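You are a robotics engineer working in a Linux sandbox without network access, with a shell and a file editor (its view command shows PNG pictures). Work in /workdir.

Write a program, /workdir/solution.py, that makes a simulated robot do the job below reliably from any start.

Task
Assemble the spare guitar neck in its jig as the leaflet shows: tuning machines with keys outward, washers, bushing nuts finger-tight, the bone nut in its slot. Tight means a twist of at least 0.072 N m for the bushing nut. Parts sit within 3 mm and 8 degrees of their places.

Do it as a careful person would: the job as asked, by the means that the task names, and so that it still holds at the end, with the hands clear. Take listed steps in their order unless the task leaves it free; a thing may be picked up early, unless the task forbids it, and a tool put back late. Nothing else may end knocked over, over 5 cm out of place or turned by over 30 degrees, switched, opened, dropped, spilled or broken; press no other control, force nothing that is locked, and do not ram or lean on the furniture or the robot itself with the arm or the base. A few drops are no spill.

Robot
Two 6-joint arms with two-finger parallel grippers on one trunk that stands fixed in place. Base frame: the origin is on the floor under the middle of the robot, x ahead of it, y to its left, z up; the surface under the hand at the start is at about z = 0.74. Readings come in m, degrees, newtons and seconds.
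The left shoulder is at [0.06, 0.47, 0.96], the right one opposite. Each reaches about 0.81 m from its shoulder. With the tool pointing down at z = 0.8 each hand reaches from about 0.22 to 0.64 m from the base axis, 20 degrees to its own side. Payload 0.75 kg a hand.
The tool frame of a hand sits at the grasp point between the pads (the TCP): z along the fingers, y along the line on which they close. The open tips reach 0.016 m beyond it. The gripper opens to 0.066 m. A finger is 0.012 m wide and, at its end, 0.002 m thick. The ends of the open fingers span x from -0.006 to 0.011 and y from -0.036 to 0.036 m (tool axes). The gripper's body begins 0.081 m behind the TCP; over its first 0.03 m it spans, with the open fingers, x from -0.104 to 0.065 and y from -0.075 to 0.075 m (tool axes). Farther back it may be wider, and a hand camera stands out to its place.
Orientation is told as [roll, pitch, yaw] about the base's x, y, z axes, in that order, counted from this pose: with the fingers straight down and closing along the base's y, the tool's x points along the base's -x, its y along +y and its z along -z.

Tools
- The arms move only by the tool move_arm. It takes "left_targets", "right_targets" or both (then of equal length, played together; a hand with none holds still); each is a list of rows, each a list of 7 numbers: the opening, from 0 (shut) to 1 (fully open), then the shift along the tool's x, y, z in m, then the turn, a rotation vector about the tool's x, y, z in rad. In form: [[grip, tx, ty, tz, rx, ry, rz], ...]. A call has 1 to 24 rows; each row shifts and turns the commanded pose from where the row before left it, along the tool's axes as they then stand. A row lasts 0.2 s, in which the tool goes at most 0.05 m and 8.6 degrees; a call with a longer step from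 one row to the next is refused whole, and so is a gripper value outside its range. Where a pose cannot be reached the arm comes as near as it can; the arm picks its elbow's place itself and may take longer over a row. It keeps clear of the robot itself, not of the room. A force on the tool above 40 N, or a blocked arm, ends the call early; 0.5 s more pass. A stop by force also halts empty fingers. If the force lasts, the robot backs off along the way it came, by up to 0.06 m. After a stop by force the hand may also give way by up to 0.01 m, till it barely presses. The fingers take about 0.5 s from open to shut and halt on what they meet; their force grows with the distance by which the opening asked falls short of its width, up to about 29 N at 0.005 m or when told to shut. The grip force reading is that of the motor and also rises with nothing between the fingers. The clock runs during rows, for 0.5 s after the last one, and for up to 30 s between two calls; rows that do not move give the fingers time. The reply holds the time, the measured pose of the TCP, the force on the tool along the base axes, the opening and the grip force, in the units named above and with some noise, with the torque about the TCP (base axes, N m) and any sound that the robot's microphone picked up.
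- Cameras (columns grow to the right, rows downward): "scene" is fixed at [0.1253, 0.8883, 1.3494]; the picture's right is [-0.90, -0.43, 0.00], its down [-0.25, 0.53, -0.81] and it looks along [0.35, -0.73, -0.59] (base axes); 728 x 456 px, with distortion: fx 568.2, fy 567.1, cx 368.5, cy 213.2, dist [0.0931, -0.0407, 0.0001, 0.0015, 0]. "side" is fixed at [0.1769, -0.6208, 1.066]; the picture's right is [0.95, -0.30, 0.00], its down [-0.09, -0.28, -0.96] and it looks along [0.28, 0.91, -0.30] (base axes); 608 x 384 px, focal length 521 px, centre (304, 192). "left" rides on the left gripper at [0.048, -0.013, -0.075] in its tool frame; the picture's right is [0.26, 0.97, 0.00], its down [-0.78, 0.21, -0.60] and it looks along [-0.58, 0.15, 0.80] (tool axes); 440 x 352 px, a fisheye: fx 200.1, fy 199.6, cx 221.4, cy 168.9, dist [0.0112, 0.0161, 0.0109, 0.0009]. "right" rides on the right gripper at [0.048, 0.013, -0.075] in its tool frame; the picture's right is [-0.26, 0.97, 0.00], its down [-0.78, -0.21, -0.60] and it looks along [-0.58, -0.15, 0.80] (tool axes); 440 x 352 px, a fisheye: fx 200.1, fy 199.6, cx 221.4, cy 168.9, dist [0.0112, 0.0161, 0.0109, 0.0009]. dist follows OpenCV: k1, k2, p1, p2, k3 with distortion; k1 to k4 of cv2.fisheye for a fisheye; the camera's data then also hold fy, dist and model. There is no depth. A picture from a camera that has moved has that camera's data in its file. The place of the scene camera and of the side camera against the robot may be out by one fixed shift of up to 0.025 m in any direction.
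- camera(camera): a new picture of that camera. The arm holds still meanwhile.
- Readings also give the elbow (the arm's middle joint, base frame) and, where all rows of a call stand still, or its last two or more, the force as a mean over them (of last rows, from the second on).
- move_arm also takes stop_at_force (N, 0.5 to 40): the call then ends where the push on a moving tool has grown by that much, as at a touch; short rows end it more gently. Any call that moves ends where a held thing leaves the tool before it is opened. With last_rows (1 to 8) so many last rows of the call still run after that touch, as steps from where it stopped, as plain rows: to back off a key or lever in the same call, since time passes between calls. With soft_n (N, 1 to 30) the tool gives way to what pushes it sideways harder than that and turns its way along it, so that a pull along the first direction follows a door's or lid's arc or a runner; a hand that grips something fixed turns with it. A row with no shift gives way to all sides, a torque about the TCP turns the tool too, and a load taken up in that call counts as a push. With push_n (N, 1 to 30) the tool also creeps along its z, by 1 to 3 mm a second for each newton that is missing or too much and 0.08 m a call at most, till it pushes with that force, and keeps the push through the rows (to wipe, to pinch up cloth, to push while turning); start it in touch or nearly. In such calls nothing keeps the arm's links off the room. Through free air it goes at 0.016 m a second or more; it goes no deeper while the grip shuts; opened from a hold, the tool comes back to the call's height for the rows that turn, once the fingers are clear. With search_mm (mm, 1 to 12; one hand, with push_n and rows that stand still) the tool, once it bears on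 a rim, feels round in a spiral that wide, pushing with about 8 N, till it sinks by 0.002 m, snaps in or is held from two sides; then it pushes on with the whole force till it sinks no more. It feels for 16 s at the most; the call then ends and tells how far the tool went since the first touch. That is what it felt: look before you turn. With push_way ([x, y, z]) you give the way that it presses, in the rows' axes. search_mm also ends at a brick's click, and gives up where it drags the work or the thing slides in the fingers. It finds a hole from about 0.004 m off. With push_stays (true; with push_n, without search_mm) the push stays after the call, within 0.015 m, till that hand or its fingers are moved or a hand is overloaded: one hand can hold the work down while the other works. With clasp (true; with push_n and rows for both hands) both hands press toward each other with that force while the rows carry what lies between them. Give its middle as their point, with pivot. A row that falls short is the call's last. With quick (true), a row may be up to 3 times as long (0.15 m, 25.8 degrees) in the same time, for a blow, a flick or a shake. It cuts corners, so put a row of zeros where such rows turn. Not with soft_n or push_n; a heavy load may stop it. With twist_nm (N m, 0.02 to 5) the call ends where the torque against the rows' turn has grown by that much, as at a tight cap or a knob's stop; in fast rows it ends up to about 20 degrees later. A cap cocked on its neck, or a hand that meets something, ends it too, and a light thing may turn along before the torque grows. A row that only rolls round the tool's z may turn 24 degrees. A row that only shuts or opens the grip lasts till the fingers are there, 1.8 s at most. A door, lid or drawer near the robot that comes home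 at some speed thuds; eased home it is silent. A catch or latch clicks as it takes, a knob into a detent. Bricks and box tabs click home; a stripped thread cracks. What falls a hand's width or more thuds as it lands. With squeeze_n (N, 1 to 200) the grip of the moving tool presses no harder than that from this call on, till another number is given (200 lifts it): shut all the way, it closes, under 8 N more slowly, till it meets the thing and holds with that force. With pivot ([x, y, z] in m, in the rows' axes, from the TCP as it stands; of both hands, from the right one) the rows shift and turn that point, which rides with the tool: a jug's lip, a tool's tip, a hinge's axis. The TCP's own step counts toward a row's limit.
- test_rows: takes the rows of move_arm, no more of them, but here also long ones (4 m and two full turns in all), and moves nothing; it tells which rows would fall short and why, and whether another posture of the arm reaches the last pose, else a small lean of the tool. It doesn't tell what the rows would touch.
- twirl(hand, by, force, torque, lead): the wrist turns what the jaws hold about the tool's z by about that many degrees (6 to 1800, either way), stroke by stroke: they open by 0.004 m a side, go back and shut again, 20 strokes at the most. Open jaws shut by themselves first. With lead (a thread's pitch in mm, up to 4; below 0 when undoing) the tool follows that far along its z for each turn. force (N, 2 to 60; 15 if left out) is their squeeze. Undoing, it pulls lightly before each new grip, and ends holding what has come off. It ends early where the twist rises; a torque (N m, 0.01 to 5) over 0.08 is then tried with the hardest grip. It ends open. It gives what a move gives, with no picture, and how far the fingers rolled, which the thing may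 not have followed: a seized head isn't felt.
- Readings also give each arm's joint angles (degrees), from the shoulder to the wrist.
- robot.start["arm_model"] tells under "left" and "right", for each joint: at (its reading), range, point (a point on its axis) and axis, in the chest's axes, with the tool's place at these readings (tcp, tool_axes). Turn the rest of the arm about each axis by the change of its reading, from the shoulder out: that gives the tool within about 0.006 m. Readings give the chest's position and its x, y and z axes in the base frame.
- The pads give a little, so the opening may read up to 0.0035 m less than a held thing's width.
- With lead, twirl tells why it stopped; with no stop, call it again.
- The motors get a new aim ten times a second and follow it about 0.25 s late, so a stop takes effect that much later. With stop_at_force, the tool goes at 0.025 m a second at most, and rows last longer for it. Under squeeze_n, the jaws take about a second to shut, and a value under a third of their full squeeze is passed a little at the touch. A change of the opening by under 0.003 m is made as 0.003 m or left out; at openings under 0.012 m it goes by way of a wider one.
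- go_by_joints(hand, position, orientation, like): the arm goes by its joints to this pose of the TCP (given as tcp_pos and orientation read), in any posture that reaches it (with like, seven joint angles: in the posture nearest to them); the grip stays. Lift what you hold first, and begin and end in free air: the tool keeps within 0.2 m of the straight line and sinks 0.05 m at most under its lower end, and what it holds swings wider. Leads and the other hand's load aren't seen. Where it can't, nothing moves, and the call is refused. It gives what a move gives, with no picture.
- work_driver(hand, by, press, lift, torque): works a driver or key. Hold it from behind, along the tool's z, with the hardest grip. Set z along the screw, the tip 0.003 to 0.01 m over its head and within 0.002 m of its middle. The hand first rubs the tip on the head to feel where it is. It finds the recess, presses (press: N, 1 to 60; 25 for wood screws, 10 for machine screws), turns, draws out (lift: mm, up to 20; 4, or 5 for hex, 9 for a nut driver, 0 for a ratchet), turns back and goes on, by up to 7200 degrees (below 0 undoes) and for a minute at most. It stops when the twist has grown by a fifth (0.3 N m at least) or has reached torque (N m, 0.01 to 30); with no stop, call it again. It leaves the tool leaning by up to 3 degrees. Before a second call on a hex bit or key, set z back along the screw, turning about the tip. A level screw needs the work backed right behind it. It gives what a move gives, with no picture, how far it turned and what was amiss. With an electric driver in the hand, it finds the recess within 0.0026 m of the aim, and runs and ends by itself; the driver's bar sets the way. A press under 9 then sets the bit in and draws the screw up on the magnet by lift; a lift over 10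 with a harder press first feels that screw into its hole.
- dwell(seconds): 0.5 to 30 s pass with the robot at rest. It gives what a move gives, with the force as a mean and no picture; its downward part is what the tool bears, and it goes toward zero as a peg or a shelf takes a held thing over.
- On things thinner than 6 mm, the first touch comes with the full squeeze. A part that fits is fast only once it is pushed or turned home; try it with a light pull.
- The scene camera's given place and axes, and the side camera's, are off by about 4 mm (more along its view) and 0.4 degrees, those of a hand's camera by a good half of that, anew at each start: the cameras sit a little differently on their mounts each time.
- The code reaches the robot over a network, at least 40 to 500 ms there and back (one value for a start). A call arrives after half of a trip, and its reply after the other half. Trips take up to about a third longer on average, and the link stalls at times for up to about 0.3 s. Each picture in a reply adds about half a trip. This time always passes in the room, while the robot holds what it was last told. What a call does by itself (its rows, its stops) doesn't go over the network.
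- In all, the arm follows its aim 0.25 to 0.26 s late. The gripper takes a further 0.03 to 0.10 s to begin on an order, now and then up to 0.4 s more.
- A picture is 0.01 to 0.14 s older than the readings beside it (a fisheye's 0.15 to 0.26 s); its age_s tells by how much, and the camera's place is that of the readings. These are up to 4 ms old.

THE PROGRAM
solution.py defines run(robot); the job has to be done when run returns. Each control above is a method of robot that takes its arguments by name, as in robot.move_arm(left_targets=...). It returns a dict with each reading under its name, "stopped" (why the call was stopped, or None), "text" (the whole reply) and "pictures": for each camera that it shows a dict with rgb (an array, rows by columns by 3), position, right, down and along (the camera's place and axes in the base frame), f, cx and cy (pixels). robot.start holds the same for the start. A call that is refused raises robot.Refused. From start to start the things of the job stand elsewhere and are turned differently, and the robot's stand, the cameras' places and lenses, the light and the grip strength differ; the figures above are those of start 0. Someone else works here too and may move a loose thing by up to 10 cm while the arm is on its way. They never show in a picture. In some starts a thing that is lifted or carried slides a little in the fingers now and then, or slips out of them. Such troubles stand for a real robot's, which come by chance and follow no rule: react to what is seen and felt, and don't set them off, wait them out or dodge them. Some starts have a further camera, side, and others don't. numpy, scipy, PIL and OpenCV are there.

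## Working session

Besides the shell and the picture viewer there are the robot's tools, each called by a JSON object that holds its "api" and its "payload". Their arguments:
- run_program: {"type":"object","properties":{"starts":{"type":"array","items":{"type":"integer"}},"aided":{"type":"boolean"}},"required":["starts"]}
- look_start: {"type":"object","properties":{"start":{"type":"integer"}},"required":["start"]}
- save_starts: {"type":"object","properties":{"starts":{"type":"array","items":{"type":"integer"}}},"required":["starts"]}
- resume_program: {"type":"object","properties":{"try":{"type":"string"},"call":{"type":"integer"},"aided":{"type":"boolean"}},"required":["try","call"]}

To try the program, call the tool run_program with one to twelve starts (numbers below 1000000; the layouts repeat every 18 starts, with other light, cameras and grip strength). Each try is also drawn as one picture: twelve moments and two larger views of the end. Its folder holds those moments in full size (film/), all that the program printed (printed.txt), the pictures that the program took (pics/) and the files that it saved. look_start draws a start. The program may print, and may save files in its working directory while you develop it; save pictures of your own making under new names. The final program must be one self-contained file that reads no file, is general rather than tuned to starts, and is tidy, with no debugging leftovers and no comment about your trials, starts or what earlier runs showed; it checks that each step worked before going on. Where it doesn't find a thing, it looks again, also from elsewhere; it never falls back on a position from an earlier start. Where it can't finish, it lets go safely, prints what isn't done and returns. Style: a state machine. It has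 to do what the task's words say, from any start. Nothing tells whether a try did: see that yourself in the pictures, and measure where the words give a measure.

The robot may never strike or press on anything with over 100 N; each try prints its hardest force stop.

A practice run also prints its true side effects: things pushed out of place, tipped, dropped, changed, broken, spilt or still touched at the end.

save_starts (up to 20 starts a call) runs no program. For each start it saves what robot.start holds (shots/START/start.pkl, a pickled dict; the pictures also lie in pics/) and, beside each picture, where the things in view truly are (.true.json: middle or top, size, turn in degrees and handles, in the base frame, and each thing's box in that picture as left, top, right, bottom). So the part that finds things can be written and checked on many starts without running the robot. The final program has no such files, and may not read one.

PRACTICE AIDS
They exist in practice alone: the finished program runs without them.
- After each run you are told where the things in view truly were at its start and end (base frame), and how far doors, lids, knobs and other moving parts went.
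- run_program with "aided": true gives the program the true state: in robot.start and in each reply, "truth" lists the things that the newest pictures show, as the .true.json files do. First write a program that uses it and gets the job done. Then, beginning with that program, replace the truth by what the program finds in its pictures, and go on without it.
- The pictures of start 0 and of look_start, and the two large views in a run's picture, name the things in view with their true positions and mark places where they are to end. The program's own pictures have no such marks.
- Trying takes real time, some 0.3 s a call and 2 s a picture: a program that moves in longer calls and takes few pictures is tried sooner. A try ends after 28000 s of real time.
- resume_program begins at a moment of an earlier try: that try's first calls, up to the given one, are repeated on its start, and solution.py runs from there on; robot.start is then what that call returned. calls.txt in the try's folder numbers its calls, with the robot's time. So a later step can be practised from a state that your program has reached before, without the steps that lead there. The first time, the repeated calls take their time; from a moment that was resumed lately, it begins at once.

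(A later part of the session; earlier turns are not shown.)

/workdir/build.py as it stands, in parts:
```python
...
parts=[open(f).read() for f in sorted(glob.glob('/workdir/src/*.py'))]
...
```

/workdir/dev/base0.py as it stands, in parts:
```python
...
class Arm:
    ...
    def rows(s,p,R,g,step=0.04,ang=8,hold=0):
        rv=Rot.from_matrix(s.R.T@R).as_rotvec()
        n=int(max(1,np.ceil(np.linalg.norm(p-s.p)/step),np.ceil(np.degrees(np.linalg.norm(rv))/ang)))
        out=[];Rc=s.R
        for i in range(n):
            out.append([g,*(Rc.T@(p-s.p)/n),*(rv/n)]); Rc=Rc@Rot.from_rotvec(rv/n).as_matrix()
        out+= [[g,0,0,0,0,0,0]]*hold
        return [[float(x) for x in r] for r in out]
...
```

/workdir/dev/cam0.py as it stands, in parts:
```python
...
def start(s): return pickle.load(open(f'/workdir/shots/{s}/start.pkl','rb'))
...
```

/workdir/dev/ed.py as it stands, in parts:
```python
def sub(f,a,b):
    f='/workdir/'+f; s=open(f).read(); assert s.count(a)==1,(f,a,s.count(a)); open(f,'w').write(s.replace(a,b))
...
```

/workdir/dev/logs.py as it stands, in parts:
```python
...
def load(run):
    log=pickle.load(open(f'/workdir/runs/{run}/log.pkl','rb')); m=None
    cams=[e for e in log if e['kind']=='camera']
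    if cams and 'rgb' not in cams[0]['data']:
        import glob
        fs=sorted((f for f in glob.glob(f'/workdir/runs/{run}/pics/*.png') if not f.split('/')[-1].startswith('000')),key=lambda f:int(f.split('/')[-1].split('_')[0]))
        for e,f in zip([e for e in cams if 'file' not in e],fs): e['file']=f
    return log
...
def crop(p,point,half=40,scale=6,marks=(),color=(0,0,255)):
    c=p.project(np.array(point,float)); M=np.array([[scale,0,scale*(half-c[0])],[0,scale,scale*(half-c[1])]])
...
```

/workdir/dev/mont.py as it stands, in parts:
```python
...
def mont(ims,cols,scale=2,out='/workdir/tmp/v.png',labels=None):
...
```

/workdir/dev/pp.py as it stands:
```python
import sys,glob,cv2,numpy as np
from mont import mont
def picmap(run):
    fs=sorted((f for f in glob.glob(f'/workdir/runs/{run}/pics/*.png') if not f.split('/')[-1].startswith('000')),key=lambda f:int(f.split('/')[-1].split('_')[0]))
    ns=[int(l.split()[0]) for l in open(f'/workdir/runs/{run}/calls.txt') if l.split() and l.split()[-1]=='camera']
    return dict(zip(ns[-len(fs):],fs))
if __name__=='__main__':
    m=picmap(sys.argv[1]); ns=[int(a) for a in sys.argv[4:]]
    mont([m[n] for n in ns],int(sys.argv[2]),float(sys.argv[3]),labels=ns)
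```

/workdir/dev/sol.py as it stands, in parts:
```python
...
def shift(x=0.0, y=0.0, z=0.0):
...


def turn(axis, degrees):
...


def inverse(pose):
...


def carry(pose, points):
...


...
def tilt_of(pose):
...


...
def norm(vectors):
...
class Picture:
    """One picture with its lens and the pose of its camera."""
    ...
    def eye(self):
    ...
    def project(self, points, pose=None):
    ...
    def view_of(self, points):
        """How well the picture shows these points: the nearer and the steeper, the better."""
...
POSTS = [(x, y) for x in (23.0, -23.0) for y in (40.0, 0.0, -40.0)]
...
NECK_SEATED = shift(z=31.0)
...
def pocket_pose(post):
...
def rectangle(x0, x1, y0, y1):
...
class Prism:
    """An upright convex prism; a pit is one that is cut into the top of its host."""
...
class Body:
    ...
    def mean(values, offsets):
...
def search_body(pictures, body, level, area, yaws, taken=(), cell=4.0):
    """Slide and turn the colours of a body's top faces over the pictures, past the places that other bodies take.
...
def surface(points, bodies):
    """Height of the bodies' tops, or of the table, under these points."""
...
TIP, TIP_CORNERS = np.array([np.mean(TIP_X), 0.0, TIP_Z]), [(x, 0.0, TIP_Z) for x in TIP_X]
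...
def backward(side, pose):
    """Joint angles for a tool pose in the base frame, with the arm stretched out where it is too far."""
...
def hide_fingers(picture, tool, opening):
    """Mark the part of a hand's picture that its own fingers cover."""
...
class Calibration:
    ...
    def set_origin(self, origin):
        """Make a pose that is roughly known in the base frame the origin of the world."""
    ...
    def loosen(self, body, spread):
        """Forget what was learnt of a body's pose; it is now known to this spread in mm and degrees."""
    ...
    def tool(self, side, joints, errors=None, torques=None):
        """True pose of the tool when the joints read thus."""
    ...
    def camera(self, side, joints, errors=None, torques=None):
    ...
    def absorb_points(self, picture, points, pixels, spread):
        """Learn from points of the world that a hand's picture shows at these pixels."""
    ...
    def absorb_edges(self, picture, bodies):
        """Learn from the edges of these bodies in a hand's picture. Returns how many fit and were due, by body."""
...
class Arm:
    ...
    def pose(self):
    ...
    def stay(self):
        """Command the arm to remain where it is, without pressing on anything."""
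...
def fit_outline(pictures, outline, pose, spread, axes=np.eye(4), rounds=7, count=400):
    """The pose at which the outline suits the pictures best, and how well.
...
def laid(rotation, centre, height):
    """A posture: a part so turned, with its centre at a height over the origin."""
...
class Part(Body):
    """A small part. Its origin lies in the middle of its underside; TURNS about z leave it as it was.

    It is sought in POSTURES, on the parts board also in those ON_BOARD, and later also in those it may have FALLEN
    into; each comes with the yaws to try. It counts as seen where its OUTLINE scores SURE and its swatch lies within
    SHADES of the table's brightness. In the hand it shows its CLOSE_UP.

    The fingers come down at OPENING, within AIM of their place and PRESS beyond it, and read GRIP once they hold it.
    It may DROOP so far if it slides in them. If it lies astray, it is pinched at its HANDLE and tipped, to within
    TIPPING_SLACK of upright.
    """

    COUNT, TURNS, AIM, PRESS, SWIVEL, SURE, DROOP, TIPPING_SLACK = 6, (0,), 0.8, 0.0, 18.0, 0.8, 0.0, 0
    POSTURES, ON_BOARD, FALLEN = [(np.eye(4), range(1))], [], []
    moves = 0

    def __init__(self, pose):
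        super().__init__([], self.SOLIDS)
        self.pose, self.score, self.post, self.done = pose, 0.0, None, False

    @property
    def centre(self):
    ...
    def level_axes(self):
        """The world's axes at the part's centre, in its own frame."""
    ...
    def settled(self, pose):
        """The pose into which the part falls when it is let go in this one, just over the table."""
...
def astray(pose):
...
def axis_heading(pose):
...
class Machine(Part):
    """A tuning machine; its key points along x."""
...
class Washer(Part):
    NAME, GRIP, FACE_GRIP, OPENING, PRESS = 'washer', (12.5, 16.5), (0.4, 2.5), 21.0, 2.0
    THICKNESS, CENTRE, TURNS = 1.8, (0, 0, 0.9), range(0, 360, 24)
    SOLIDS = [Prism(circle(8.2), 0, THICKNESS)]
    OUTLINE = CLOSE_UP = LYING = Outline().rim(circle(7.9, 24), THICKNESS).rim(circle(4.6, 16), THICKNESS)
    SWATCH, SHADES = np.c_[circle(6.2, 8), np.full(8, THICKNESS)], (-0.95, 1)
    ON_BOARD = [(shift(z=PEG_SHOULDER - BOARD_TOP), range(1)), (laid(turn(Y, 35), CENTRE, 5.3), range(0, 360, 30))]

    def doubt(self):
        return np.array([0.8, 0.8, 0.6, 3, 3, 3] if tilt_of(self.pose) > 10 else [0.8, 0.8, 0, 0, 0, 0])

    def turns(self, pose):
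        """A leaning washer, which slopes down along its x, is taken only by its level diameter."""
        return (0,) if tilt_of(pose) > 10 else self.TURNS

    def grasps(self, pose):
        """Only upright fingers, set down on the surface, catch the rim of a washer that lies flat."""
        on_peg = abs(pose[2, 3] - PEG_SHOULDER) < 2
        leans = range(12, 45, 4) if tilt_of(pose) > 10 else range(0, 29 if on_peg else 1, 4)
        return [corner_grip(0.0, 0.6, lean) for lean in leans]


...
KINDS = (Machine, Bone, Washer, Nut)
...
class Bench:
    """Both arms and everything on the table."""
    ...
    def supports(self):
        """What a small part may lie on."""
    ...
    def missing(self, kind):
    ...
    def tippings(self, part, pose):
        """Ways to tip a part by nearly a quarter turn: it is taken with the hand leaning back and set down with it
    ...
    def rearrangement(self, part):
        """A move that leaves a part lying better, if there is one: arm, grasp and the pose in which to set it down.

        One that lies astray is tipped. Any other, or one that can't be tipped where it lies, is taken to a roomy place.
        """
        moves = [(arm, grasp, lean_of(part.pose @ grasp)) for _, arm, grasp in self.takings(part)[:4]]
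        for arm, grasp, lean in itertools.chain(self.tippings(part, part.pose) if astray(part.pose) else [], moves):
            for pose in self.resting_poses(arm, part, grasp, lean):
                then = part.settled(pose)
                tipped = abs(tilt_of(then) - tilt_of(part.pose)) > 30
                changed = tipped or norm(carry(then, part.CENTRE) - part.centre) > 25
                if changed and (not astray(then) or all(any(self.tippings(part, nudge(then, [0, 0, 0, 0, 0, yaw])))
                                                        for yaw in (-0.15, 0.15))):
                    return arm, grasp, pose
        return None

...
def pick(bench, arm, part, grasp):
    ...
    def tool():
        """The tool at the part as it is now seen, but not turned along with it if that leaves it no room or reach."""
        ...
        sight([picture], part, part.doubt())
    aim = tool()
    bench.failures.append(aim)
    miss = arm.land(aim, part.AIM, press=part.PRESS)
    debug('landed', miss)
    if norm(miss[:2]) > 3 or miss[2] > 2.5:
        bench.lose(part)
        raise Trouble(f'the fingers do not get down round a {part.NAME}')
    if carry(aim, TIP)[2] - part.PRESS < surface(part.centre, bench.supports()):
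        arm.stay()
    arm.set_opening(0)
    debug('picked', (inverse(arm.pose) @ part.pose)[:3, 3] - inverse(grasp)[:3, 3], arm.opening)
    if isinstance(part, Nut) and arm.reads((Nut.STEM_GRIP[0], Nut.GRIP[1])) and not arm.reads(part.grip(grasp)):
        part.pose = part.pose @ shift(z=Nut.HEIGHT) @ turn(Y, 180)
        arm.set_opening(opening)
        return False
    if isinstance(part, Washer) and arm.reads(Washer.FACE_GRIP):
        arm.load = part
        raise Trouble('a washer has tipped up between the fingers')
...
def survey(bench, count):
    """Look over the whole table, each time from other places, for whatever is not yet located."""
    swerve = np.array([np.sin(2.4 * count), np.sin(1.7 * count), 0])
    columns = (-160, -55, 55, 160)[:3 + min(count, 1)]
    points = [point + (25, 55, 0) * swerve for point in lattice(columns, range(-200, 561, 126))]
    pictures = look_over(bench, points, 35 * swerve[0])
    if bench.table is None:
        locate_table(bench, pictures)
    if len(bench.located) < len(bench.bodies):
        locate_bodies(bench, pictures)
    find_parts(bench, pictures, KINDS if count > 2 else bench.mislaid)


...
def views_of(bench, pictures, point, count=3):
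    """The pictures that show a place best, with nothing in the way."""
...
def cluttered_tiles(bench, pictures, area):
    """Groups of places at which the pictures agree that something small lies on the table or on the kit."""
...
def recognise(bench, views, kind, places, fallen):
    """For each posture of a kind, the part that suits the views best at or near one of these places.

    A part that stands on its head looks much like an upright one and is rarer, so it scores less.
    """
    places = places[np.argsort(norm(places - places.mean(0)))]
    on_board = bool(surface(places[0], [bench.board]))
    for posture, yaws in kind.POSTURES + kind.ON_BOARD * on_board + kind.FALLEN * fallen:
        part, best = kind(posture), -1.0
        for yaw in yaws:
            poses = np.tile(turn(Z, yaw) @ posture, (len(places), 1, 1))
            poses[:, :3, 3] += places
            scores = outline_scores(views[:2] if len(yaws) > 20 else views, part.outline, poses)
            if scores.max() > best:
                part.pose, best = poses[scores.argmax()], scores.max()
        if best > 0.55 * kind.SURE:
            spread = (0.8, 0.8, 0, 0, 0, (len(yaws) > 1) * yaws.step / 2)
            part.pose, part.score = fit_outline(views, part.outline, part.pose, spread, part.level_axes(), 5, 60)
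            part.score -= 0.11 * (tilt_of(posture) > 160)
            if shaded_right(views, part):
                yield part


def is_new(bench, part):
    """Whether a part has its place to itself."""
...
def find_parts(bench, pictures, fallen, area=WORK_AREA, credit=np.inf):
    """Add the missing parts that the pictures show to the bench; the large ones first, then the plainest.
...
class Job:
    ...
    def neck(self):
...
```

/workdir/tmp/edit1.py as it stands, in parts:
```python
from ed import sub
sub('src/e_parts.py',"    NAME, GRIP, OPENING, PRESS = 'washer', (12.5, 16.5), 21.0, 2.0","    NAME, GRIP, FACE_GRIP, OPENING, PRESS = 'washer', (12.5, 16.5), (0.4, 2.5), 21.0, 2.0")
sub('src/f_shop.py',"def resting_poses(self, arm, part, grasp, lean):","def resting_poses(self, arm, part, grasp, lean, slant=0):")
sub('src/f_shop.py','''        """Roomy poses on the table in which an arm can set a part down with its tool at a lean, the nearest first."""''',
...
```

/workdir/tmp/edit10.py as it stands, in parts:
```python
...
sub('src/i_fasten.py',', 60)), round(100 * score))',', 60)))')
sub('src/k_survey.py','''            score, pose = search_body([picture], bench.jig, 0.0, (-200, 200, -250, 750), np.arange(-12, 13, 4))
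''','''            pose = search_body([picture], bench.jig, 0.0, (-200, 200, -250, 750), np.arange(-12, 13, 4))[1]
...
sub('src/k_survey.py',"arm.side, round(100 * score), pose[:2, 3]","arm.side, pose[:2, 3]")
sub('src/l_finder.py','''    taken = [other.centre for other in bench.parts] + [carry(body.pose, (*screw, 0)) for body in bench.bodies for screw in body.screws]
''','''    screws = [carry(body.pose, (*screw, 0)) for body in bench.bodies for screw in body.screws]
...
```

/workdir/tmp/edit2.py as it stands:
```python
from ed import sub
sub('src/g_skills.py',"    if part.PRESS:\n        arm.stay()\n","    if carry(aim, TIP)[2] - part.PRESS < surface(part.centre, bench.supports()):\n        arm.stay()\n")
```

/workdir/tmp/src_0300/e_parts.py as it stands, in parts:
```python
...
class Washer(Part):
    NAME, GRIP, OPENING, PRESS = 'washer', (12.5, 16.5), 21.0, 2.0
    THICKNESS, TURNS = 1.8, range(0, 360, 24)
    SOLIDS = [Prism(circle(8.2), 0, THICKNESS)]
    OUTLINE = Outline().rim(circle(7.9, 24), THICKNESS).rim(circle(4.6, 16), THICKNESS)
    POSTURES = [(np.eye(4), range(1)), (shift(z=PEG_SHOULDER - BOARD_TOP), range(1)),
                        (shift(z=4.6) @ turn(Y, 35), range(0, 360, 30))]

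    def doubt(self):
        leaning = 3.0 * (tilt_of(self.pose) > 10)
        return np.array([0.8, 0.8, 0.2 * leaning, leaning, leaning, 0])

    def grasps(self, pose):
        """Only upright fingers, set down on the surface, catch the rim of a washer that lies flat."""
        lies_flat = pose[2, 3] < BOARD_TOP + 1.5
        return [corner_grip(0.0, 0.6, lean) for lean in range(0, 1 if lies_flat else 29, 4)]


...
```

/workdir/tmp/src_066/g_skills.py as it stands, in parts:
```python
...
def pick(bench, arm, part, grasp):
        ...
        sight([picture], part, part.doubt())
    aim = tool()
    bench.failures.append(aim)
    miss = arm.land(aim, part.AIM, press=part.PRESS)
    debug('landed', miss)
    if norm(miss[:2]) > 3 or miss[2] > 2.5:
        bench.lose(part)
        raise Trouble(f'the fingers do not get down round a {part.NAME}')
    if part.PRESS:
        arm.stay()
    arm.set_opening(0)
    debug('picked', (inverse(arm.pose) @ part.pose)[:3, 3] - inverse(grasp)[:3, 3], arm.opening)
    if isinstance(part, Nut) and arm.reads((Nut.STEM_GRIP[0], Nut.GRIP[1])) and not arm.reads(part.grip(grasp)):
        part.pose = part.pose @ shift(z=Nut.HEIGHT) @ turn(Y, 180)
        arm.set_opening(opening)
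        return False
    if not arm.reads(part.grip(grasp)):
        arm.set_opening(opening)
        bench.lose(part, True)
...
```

{"api": "save_starts", "payload": {"starts": [405,407,408,410,412]}}

```text
shots/405: start.pkl, pics/000_scene.true.json, pics/000_right.true.json, pics/000_left.true.json, pics/000_side.true.json
shots/407: start.pkl, pics/000_scene.true.json, pics/000_right.true.json, pics/000_left.true.json, pics/000_side.true.json
shots/408: start.pkl, pics/000_scene.true.json, pics/000_right.true.json, pics/000_left.true.json, pics/000_side.true.json
shots/410: start.pkl, pics/000_scene.true.json, pics/000_right.true.json, pics/000_left.true.json, pics/000_side.true.json
shots/412: start.pkl, pics/000_scene.true.json, pics/000_right.true.json, pics/000_left.true.json, pics/000_side.true.json
```

```bash
cd /workdir && cat > dev/fin.py <<'E'
"""Calibrated pictures of a run of the final build (no log)."""
import json,glob,pickle,os,sys
from logs import *
def files(run):
    fs=sorted((f for f in glob.glob(f'/workdir/runs/{run}/pics/*.png') if not f.split('/')[-1].startswith('000')),key=lambda f:int(f.split('/')[-1].split('_')[0]))
    ns=[int(l.split()[0]) for l in open(f'/workdir/runs/{run}/calls.txt') if l.split() and l.split()[-1]=='camera']
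    return list(zip(ns,fs))
def raw(f): return Picture(dict(json.load(open(f[:-4]+'.json')),rgb=cv2.imread(f)[...,::-1]))
def calibrate(s,shifted=(0,0),seated=1e9,step=1):
    run='072_start%d'%s; start=pickle.load(open(f'/workdir/shots/{s}/start.pkl','rb'))
    class R: pass
    r=R(); r.start=start; b=Bench(r); cal=b.calibration
    cal.set_origin(shift(517.1+shifted[0],-25.25+shifted[1],740))
    b.neck.pose=shift(115.9,0,22); b.board.pose=shift(-134.1,35); b.rest.pose=shift(115.9,0,0); cal.loosen(b.board,[1,1,.01,.01,.01,.3])
    pts=np.array([(x,y,15.0) for x in(-40,40) for y in(-60,150)]); cnt={'left':0,'right':0}; out={}
    for n,f in files(run):
        side=f[:-4].split('_')[-1]
        if side not in cnt: continue
        cnt[side]+=1
        if cnt[side]==1: continue
        p=raw(f); j=backward(side,p.pose@inverse(cal.mounts[side])); p.side,p.joints=side,j
        p.pose=cal.camera(side,j); hide_fingers(p,cal.tool(side,j),66.)
        if cnt[side]==2:
            T=search_body([p],b.jig,0.0,(-200,200,-250,750),np.arange(-12,13,4))[1]
            cal.absorb_points(p,pts,p.project(carry(T,pts)),4.0)
        if n>seated: b.neck.pose=NECK_SEATED
        fit={}
        if cnt[side]<25 or cnt[side]%step==0: fit=cal.absorb_edges(p,[b.jig] if cnt[side]<5 else [b.jig,b.board])
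        out[n]=dict(file=f,side=side,pose=p.pose,tool=cal.tool(side,j),fit=np.sum(list(fit.values()),0) if fit else None)
    pickle.dump((out,b.board.pose),open(f'/workdir/tmp/fin{s}.pkl','wb'))
def get(s,lo=0,hi=1e9):
    out,board=pickle.load(open(f'/workdir/tmp/fin{s}.pkl','rb')); ps=[]
    for n,e in out.items():
        if lo<=n<=hi:
            p=raw(e['file']); p.pose=e['pose']; p.n=n; p.side=e['side']; p.tool=e['tool']; p.fit=e['fit']; hide_fingers(p,e['tool'],66. if e['tool'][2,3]>90 else 21.); ps.append(p)
    return ps
def index(s):
    out,board=pickle.load(open(f'/workdir/tmp/fin{s}.pkl','rb')); return out
if __name__=='__main__':
    s=int(sys.argv[1]); calibrate(s,(-50,-100) if s==412 else (0,0),step=int(sys.argv[2]))
E
export OMP_NUM_THREADS=1 OPENBLAS_NUM_THREADS=1; ls shots/405 | head -3; time (timeout 100 dev/py dev/fin.py 405 2 & timeout 100 dev/py dev/fin.py 407 2; wait); time timeout 100 dev/py dev/fin.py 412 2; cat > tmp/ix.py <<'E'
from fin import *
for s in map(int,sys.argv[1:]):
    o=index(s); print(s,'fits',np.median([e['fit'][0]/e['fit'][1] for e in o.values() if e['fit'] is not None]).round(2))
    print(' '.join('%d%s(%d,%d,%d)'%(n,e['side'][0],*carry(e['tool'],TIP)) for n,e in o.items() if carry(e['tool'],TIP)[2]<(75 if s!=412 else 70) and n>(380 if s!=412 else 60)))
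E
dev/py tmp/ix.py 405 407 412
```

```text
pics
start.pkl
405 fits 0.66
386l(-164,420,22) 390l(-69,-50,18) 402r(-66,-51,48) 404r(-67,-52,21) 417r(-67,-53,23) 420r(-25,-42,37) 431r(-23,-41,56) 443l(116,265,72) 464l(114,263,44) 489l(0,262,61) 495l(0,262,48) 501l(0,263,39) 507l(1,262,42) 513l(1,263,40) 539l(-111,-6,59) 541l(-111,-5,34) 560l(-111,-7,34) 562l(24,39,70) 573r(-114,71,59) 575r(-110,68,32) 606r(-112,-40,58) 608r(-113,-39,32) 621r(-113,-38,33) 623r(19,-42,66) 638l(-104,153,48) 640l(-104,155,22) 654l(-103,153,23) 657l(-24,41,68) 667l(-133,117,49) 669l(-134,118,24) 683l(-134,119,23) 685l(-23,0,71) 696r(-128,26,45) 698r(-129,28,23) 712r(-128,29,24) 714r(-26,-41,70)
407 fits 0.69
390l(0,262,74) 408l(0,262,60) 415l(1,261,49) 421l(0,261,40) 427l(2,262,39) 433l(1,261,43) 439l(1,262,43) 445l(1,261,47) 471l(-113,27,63) 473l(-109,29,39) 482l(-111,29,34) 484l(26,38,73) 495r(-114,106,57) 497r(-113,105,32) 535r(-146,64,39) 551r(-124,51,45) 553r(-121,50,22) 586r(-125,49,44) 588r(-122,50,23) 608r(-120,52,28) 610r(20,-42,65) 623l(-143,147,47) 625l(-142,146,22) 639l(-143,147,23) 641l(-24,43,66) 654r(-101,-39,47) 656r(-99,-39,22) 670r(-100,-41,25) 672r(-21,3,73) 684r(-139,1,48) 686r(-137,0,23) 706r(-137,0,48) 708r(-139,2,22) 716r(-136,3,24) 719r(-22,-38,72)
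412 fits 0.78
67r(61,33,49) 69r(57,37,23) 78r(61,38,25) 80r(-63,97,24) 88r(61,73,49) 90r(59,76,24) 105r(59,75,25) 107r(-62,143,27) 115r(-60,47,49) 117r(-59,49,25) 138l(-54,58,39) 143r(-50,59,43) 145r(-49,60,18) 164r(-48,62,19) 168r(-65,-98,24) 178l(-144,515,45) 180l(-144,515,19) 193l(-143,515,19) 207l(-149,501,45) 209l(-149,502,20) 216l(-148,503,18) 219l(-67,163,18) 228r(-71,165,46) 230r(-66,162,21) 243r(-65,163,22) 259r(-65,-150,47) 261r(-65,-148,23) 268r(-65,-149,22) 271r(23,36,40) 282r(23,39,57) 285l(-54,501,61) 287l(-52,500,36) 294l(-53,499,36) 297l(-68,163,36) 309r(-69,162,46) 311r(-69,164,19) 318r(-67,164,21) 324r(22,-1,40) 335r(23,1,58) 340l(-139,472,46) 342l(-140,474,19) 351l(-136,473,21) 355l(-67,165,17) 365r(-68,162,46) 367r(-66,160,20) 376r(-66,161,22) 382r(21,-40,41) 393r(22,-38,56) 398l(-141,402,44) 400l(-141,403,19) 407l(-141,403,18) 410l(-68,164,18) 420r(-68,163,47) 422r(-65,161,22) 431r(-66,162,23) 434r(-21,38,40) 445r(-20,40,56) 450l(-159,350,44) 452l(-160,350,19) 461l(-160,349,20) 465l(-68,165,17) 477r(-66,161,45) 479r(-62,162,23) 486r(-64,163,21) 489r(-21,-1,42) 499r(-21,0,43) 510r(-19,0,57) 515l(-107,273,44) 517l(-108,272,19) 524l(-108,271,18) 528l(-67,164,19) 538r(-68,163,46) 540r(-66,163,20) 547r(-64,164,20) 813r(-122,109,54) 815r(-117,108,29)
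real	0m18.361s
user	0m30.510s
sys	0m2.717s

real	0m14.388s
user	0m12.767s
sys	0m1.246s
```

```bash
cd /workdir && cat > tmp/w.py <<'E'
from fin import *
def best(s,c,lo,hi,k,half=26,sc=6):
    ps=get(s,lo,hi); c=np.array(c,float); ps=sorted(ps,key=lambda p:-p.view_of(c[None])[0])[:k]
    return [(crop(p,c,half,sc),'%d:%d'%(s,p.n)) for p in sorted(ps,key=lambda p:p.n)]
def fixed(s,c,ns,half=26,sc=6):
    return [(crop(p,np.array(c,float),half,sc),'%d:%d'%(s,p.n)) for n in ns for p in get(s,n,n)]
L=fixed(405,(-114,68,16),[573,575],39,4)+best(405,(-119,72,15),590,790,3)
L+=fixed(407,(-114,104,16),[495,497],39,4)+fixed(407,(-146,64,12),[535],39,4)+fixed(407,(-123,51,9),[553,588],39,4)
L+=fixed(407,(-138,0,9),[686,708],39,4)+best(407,(-140,90,9),720,850,3,78,2)
L+=fixed(412,(-65,163,10),[540,547],78,2)+best(412,(-70,135,10),550,750,3,52,3)
mont([a for a,b in L],5,1.0,labels=[b for a,b in L])
E
dev/py tmp/w.py
```

```text
(no output)
```

View /workdir/tmp/v.png

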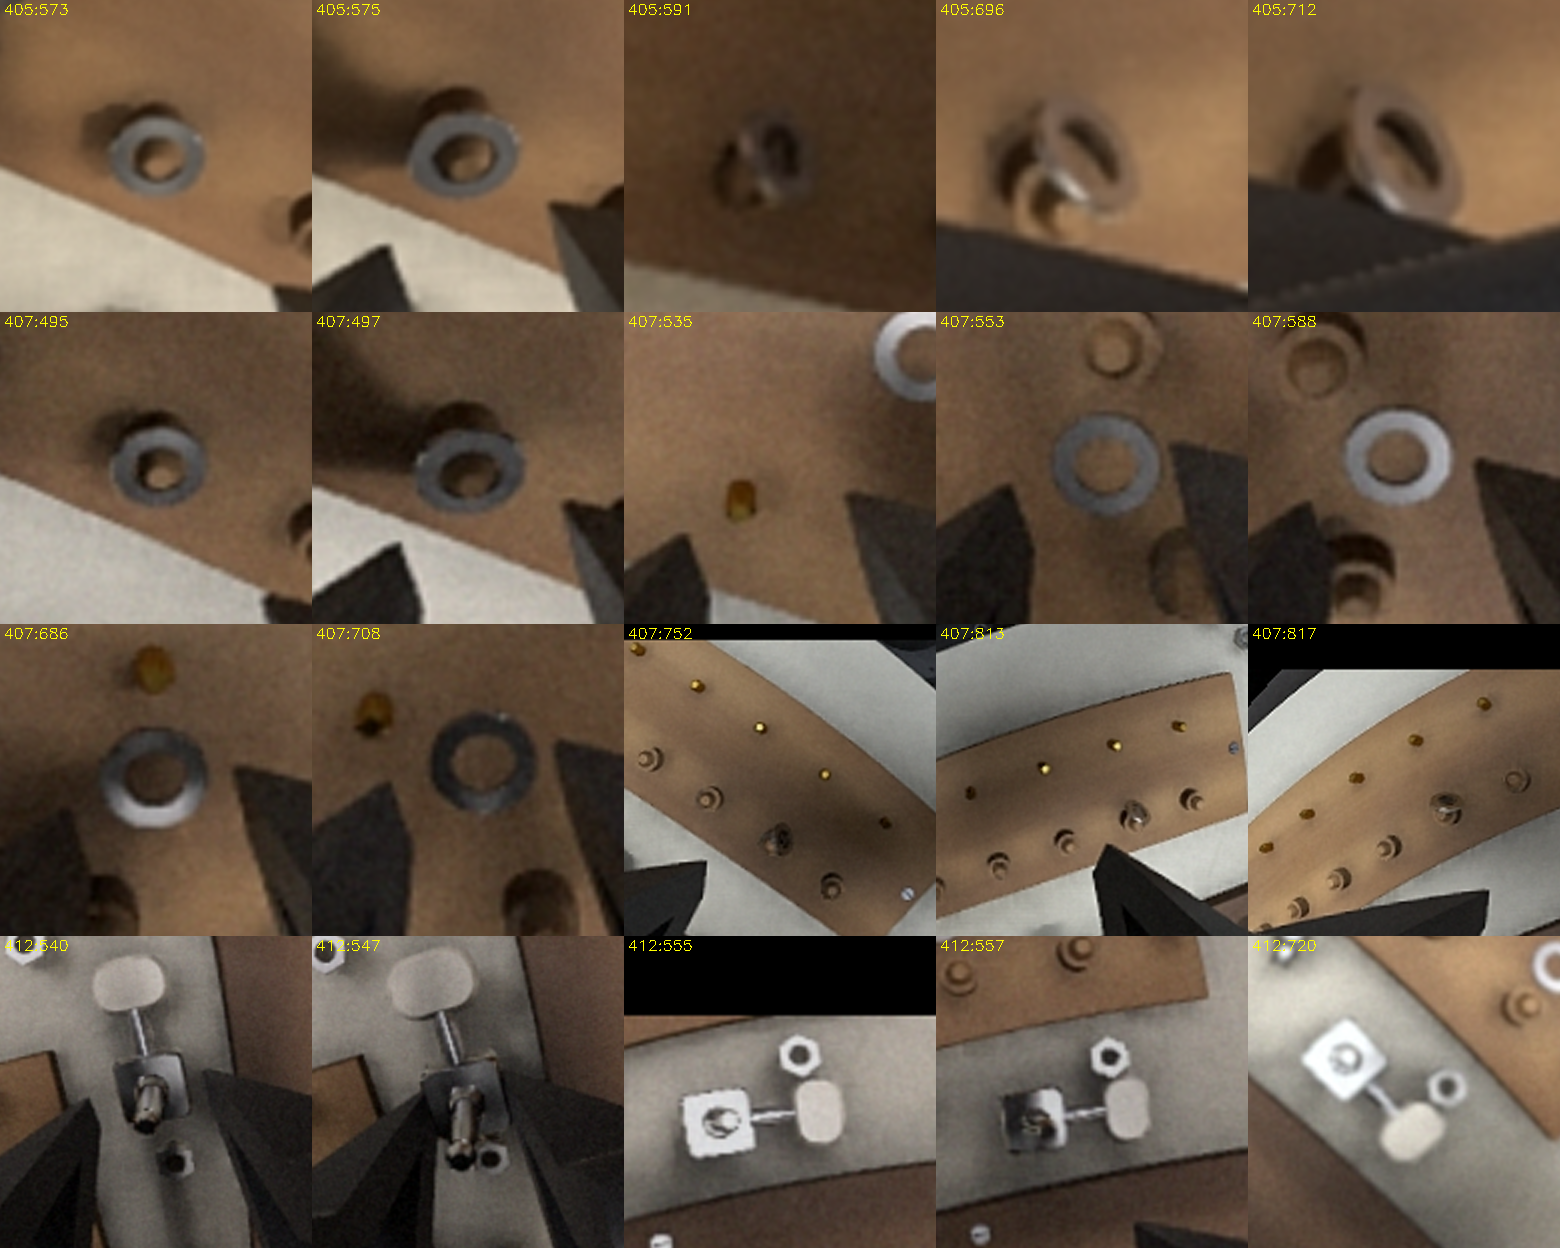

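```bash
cd /workdir && cat > tmp/edit4.py <<'E'
from ed import sub
sub('src/g_skills.py',"    if carry(aim, TIP)[2] - part.PRESS < surface(part.centre, bench.supports()):\n        arm.stay()\n","    if part.PRESS:\n        arm.stay()\n")
sub('src/e_parts.py',"""and later also in those it may have FALLEN
    into; each comes with the yaws to try. It counts as seen where its OUTLINE scores SURE and its swatch lies within
    SHADES of the table's brightness. In the hand it shows its CLOSE_UP.""","""and later also in those it may have FALLEN
    into or, on the board, be PROPPED up in; each comes with the yaws to try. It counts as seen where its OUTLINE scores
    SURE and its swatch lies within SHADES of the table's brightness. In the hand it shows its CLOSE_UP.""")
sub('src/e_parts.py',"    POSTURES, ON_BOARD, FALLEN = [(np.eye(4), range(1))], [], []","    POSTURES, ON_BOARD, FALLEN, PROPPED = [(np.eye(4), range(1))], [], [], []")
sub('src/e_parts.py',"    THICKNESS, CENTRE, TURNS = 1.8, (0, 0, 0.9), range(0, 360, 24)\n","    THICKNESS, TURNS = 1.8, range(0, 360, 24)\n    CENTRE = HANDLE = (0, 0, THICKNESS / 2)\n")
sub('src/e_parts.py',"5.3), range(0, 360, 30))]\n","5.3), range(0, 360, 30))]\n    PROPPED = [(laid(turn(Y, 65), CENTRE, 7.5), range(0, 360, 15))]\n")
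sub('src/l_finder.py',"kind.ON_BOARD * on_board + kind.FALLEN * fallen:","kind.ON_BOARD * on_board + (kind.FALLEN + kind.PROPPED * on_board) * fallen:")
sub('src/f_shop.py',"""        One that lies astray is tipped. Any other, or one that can't be tipped where it lies, is taken to a roomy place.
""","""        One that would stay astray is tipped. Any other, or one that can't be tipped there, is taken to a roomy place.
""")
sub('src/f_shop.py',"        for arm, grasp, lean in itertools.chain(self.tippings(part, part.pose) if astray(part.pose) else [], moves):","        tippings = self.tippings(part, part.pose) if astray(part.settled(part.pose)) else []\n        for arm, grasp, lean in itertools.chain(tippings, moves):")
sub('src/k_survey.py',"""    find_parts(bench, pictures, KINDS if count > 2 else bench.mislaid)
""","""    known, fallen = len(bench.parts), KINDS if count > 2 else bench.mislaid
    find_parts(bench, pictures, fallen)
    if len(bench.parts) == known:
        find_afresh(bench, pictures, fallen)
""")
open('src/l_finder.py','a').write('''

def find_afresh(bench, pictures, fallen):
    """Seek all loose parts anew, as one may have pushed another off its place; keep what that doesn't gainsay."""
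    loose = [part for part in bench.parts if part.post is None]
    bench.parts = [part for part in bench.parts if part.post is not None]
    find_parts(bench, pictures, fallen)
    for part in loose:
        if bench.missing(type(part)) and is_new(bench, part):
            bench.parts.append(part)
''')
E
dev/py tmp/edit4.py && python3 build.py lib && cat > tmp/p.py <<'E'
from fin import *
import sol,time
def bench(s,seated=True):
    class R: pass
    r=R(); r.start=pickle.load(open(f'/workdir/shots/{s}/start.pkl','rb')); b=Bench(r)
    b.calibration.set_origin(shift(517.1-50*(s==412),-25.25-100*(s==412),740))
    b.neck.pose=NECK_SEATED if seated else shift(115.9,0,22); b.board.pose=pickle.load(open(f'/workdir/tmp/fin{s}.pkl','rb'))[1]; b.rest.pose=shift(115.9,0,0)
    b.located=list(b.bodies); b.neck_seated=seated; b.table=Prism(rectangle(-221,300,-400,620),-1,0)
    if seated:
        for post in POSTS: m=Machine(pocket_pose(post)); m.post=post; b.parts.append(m)
    return b
if __name__=='__main__':
    s=int(sys.argv[1]); c={405:(-119,72,15),407:(-118,107,15)}[s]; c=np.array(c,float); b=bench(s)
    for lo,hi in {405:[(590,605),(722,782),(782,842),(842,902),(902,962)],407:[(510,534),(725,785),(785,845),(845,905),(905,965)]}[s]:
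        ps=[p for p in get(s,lo,hi) if p.tool[2,3]>85]; rows=[]
        for places in cluttered_tiles(b,ps,(-180,-90,-100,180)):
            views=views_of(b,ps,places.mean(0)+8*Z)
            keep=sol.shaded_right; sol.shaded_right=lambda v,p:True
            for w in (recognise(b,views,Washer,places,True) if views else []):
                if w.score>.6: rows.append((round(w.score,2),w.centre.round(),round(tilt_of(w.pose)),keep(views,w),is_new(b,w),views,w))
            sol.shaded_right=keep
        rows.sort(key=lambda r:-r[0]); print(s,lo,[r[:5] for r in rows if norm(r[1]-c)<9][:3],'| other steep',[r[:5] for r in rows if norm(r[1]-c)>=9 and r[2]>50][:2])
        near=[r for r in rows if norm(r[1]-c)<9 and r[2]>50]
        if near:
            w=near[0][6]; T,sc=fit_outline(near[0][5],w.outline,w.pose,(1,1,1,10,10,10),w.level_axes()); print('   free',round(sc,2),carry(T,w.CENTRE).round(1),round(tilt_of(T)),round(axis_heading(T)))
E
export OMP_NUM_THREADS=1 OPENBLAS_NUM_THREADS=1; time (timeout 90 dev/py tmp/p.py 405 > tmp/a.txt 2>&1 & timeout 90 dev/py tmp/p.py 407 > tmp/b.txt 2>&1; wait); sed 's/array//g; s/np\.True_/T/g; s/np\.False_/F/g' tmp/a.txt tmp/b.txt
```

```text
405 590 [(np.float64(0.92), ([-120.,   72.,   15.]), 65, F, T), (np.float64(0.89), ([-120.,   72.,   15.]), 65, T, T), (np.float64(0.67), ([-121.,   73.,   17.]), 0, T, F)] | other steep [(np.float64(1.34), ([-129.,   33.,   15.]), 65, T, T), (np.float64(1.17), ([-114.,  -42.,   15.]), 65, T, F)]
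   free 0.95 [-119.2   71.8   14.8] 65 135
405 722 [(np.float64(0.71), ([-120.,   72.,   15.]), 65, T, T), (np.float64(0.69), ([-120.,   72.,   15.]), 65, T, T)] | other steep [(np.float64(1.19), ([-124.,  -83.,   15.]), 65, T, T), (np.float64(1.09), ([-135.,  176.,   15.]), 65, T, F)]
   free 0.82 [-119.6   72.    15.6] 59 134
405 782 [(np.float64(0.78), ([-120.,   72.,   15.]), 65, F, T), (np.float64(0.75), ([-120.,   71.,   15.]), 65, F, T)] | other steep [(np.float64(0.94), ([-131.,  -78.,   15.]), 65, T, F), (np.float64(0.81), ([-120.,  -78.,   15.]), 65, T, F)]
   free 0.8 [-119.8   71.7   15. ] 65 137
405 842 [(np.float64(0.77), ([-119.,   72.,   15.]), 65, T, T), (np.float64(0.75), ([-120.,   72.,   15.]), 65, T, T)] | other steep [(np.float64(1.84), ([-135.,  -84.,   15.]), 65, T, T), (np.float64(1.24), ([-121.,  -83.,   15.]), 65, T, T)]
   free 0.87 [-119.3   72.1   15.1] 62 133
405 902 [(np.float64(0.84), ([-121.,   73.,   15.]), 65, T, T), (np.float64(0.82), ([-120.,   72.,   15.]), 65, T, T)] | other steep [(np.float64(1.21), ([-137.,  175.,   15.]), 65, T, F), (np.float64(1.2), ([-136.,  175.,   15.]), 65, T, F)]
   free 0.88 [-120.6   72.9   14.7] 70 126
407 510 [(np.float64(0.74), ([-119.,  107.,   15.]), 65, F, T), (np.float64(0.7), ([-119.,  107.,   15.]), 65, F, T)] | other steep [(np.float64(1.22), ([-138.,    2.,   15.]), 65, T, T), (np.float64(1.07), ([-102.,  -38.,   15.]), 65, T, T)]
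   free 0.76 [-119.3  107.4   14.9] 64 141
407 725 [(np.float64(1.01), ([-120.,  107.,   15.]), 65, F, T), (np.float64(0.91), ([-119.,  108.,   15.]), 65, F, T), (np.float64(0.68), ([-121.,  108.,   13.]), 35, F, F)] | other steep [(np.float64(1.22), ([-136.,  176.,   15.]), 65, T, F), (np.float64(1.21), ([-135.,  176.,   15.]), 65, T, F)]
   free 1.1 [-119.1  107.4   14.6] 66 143
407 785 [(np.float64(0.91), ([-119.,  108.,   15.]), 65, F, T), (np.float64(0.87), ([-119.,  108.,   15.]), 65, F, T)] | other steep [(np.float64(0.89), ([-130.,  -79.,   15.]), 65, T, F), (np.float64(0.84), ([-146.,  -78.,   15.]), 65, T, F)]
   free 0.96 [-119.2  107.4   14.6] 66 138
407 845 [(np.float64(0.87), ([-119.,  108.,   15.]), 65, F, T), (np.float64(0.76), ([-119.,  107.,   15.]), 65, F, T), (np.float64(0.67), ([-121.,  106.,   15.]), 65, T, T)] | other steep [(np.float64(1.15), ([-140.,  -84.,   15.]), 65, T, T), (np.float64(1.08), ([-135.,  -83.,   15.]), 65, T, T)]
   free 0.98 [-119.2  107.4   14.2] 64 141
407 905 [(np.float64(0.82), ([-119.,  107.,   15.]), 65, F, T)] | other steep [(np.float64(1.19), ([-138.,  175.,   15.]), 65, T, F), (np.float64(1.19), ([-135.,  175.,   15.]), 65, T, F)]
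   free 0.84 [-119.5  107.3   15.2] 64 142
real	0m31.149s
user	0m58.155s
sys	0m0.631s
```

```bash
cd /workdir && ls src && diff -r tmp/src_071 src | head -200; cat tmp/p.py
```

```text
a_geometry.py
b_kit.py
c_hand.py
d_arm.py
e_parts.py
f_shop.py
g_skills.py
h_neck.py
i_fasten.py
j_bone.py
k_survey.py
l_finder.py
m_job.py
diff -r tmp/src_071/e_parts.py src/e_parts.py
165,166c165,166
<     into; each comes with the yaws to try. It counts as seen where its OUTLINE scores SURE and its swatch lies within
<     SHADES of the table's brightness. In the hand it shows its CLOSE_UP.
---
>     into or, on the board, be PROPPED up in; each comes with the yaws to try. It counts as seen where its OUTLINE scores
>     SURE and its swatch lies within SHADES of the table's brightness. In the hand it shows its CLOSE_UP.
174c174
<     POSTURES, ON_BOARD, FALLEN = [(np.eye(4), range(1))], [], []
---
>     POSTURES, ON_BOARD, FALLEN, PROPPED = [(np.eye(4), range(1))], [], [], []
261c261,262
<     THICKNESS, CENTRE, TURNS = 1.8, (0, 0, 0.9), range(0, 360, 24)
---
>     THICKNESS, TURNS = 1.8, range(0, 360, 24)
>     CENTRE = HANDLE = (0, 0, THICKNESS / 2)
265a267
>     PROPPED = [(laid(turn(Y, 65), CENTRE, 7.5), range(0, 360, 15))]
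diff -r tmp/src_071/f_shop.py src/f_shop.py
235c235
<         One that lies astray is tipped. Any other, or one that can't be tipped where it lies, is taken to a roomy place.
---
>         One that would stay astray is tipped. Any other, or one that can't be tipped there, is taken to a roomy place.
238c238,239
<         for arm, grasp, lean in itertools.chain(self.tippings(part, part.pose) if astray(part.pose) else [], moves):
---
>         tippings = self.tippings(part, part.pose) if astray(part.settled(part.pose)) else []
>         for arm, grasp, lean in itertools.chain(tippings, moves):
diff -r tmp/src_071/g_skills.py src/g_skills.py
97c97
<     if carry(aim, TIP)[2] - part.PRESS < surface(part.centre, bench.supports()):
---
>     if part.PRESS:
diff -r tmp/src_071/k_survey.py src/k_survey.py
122c122,125
<     find_parts(bench, pictures, KINDS if count > 2 else bench.mislaid)
---
>     known, fallen = len(bench.parts), KINDS if count > 2 else bench.mislaid
>     find_parts(bench, pictures, fallen)
>     if len(bench.parts) == known:
>         find_afresh(bench, pictures, fallen)
diff -r tmp/src_071/l_finder.py src/l_finder.py
54c54
<     for posture, yaws in kind.POSTURES + kind.ON_BOARD * on_board + kind.FALLEN * fallen:
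---
>     for posture, yaws in kind.POSTURES + kind.ON_BOARD * on_board + (kind.FALLEN + kind.PROPPED * on_board) * fallen:
93a94,103
> 
> 
> def find_afresh(bench, pictures, fallen):
>     """Seek all loose parts anew, as one may have pushed another off its place; keep what that doesn't gainsay."""
>     loose = [part for part in bench.parts if part.post is None]
>     bench.parts = [part for part in bench.parts if part.post is not None]
>     find_parts(bench, pictures, fallen)
>     for part in loose:
>         if bench.missing(type(part)) and is_new(bench, part):
>             bench.parts.append(part)
from fin import *
import sol,time
def bench(s,seated=True):
    class R: pass
    r=R(); r.start=pickle.load(open(f'/workdir/shots/{s}/start.pkl','rb')); b=Bench(r)
    b.calibration.set_origin(shift(517.1-50*(s==412),-25.25-100*(s==412),740))
    b.neck.pose=NECK_SEATED if seated else shift(115.9,0,22); b.board.pose=pickle.load(open(f'/workdir/tmp/fin{s}.pkl','rb'))[1]; b.rest.pose=shift(115.9,0,0)
    b.located=list(b.bodies); b.neck_seated=seated; b.table=Prism(rectangle(-221,300,-400,620),-1,0)
    if seated:
        for post in POSTS: m=Machine(pocket_pose(post)); m.post=post; b.parts.append(m)
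    return b
if __name__=='__main__':
    s=int(sys.argv[1]); c={405:(-119,72,15),407:(-118,107,15)}[s]; c=np.array(c,float); b=bench(s)
    for lo,hi in {405:[(590,605),(722,782),(782,842),(842,902),(902,962)],407:[(510,534),(725,785),(785,845),(845,905),(905,965)]}[s]:
        ps=[p for p in get(s,lo,hi) if p.tool[2,3]>85]; rows=[]
        for places in cluttered_tiles(b,ps,(-180,-90,-100,180)):
            views=views_of(b,ps,places.mean(0)+8*Z)
            keep=sol.shaded_right; sol.shaded_right=lambda v,p:True
            for w in (recognise(b,views,Washer,places,True) if views else []):
                if w.score>.6: rows.append((round(w.score,2),w.centre.round(),round(tilt_of(w.pose)),keep(views,w),is_new(b,w),views,w))
            sol.shaded_right=keep
        rows.sort(key=lambda r:-r[0]); print(s,lo,[r[:5] for r in rows if norm(r[1]-c)<9][:3],'| other steep',[r[:5] for r in rows if norm(r[1]-c)>=9 and r[2]>50][:2])
        near=[r for r in rows if norm(r[1]-c)<9 and r[2]>50]
        if near:
            w=near[0][6]; T,sc=fit_outline(near[0][5],w.outline,w.pose,(1,1,1,10,10,10),w.level_axes()); print('   free',round(sc,2),carry(T,w.CENTRE).round(1),round(tilt_of(T)),round(axis_heading(T)))
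```

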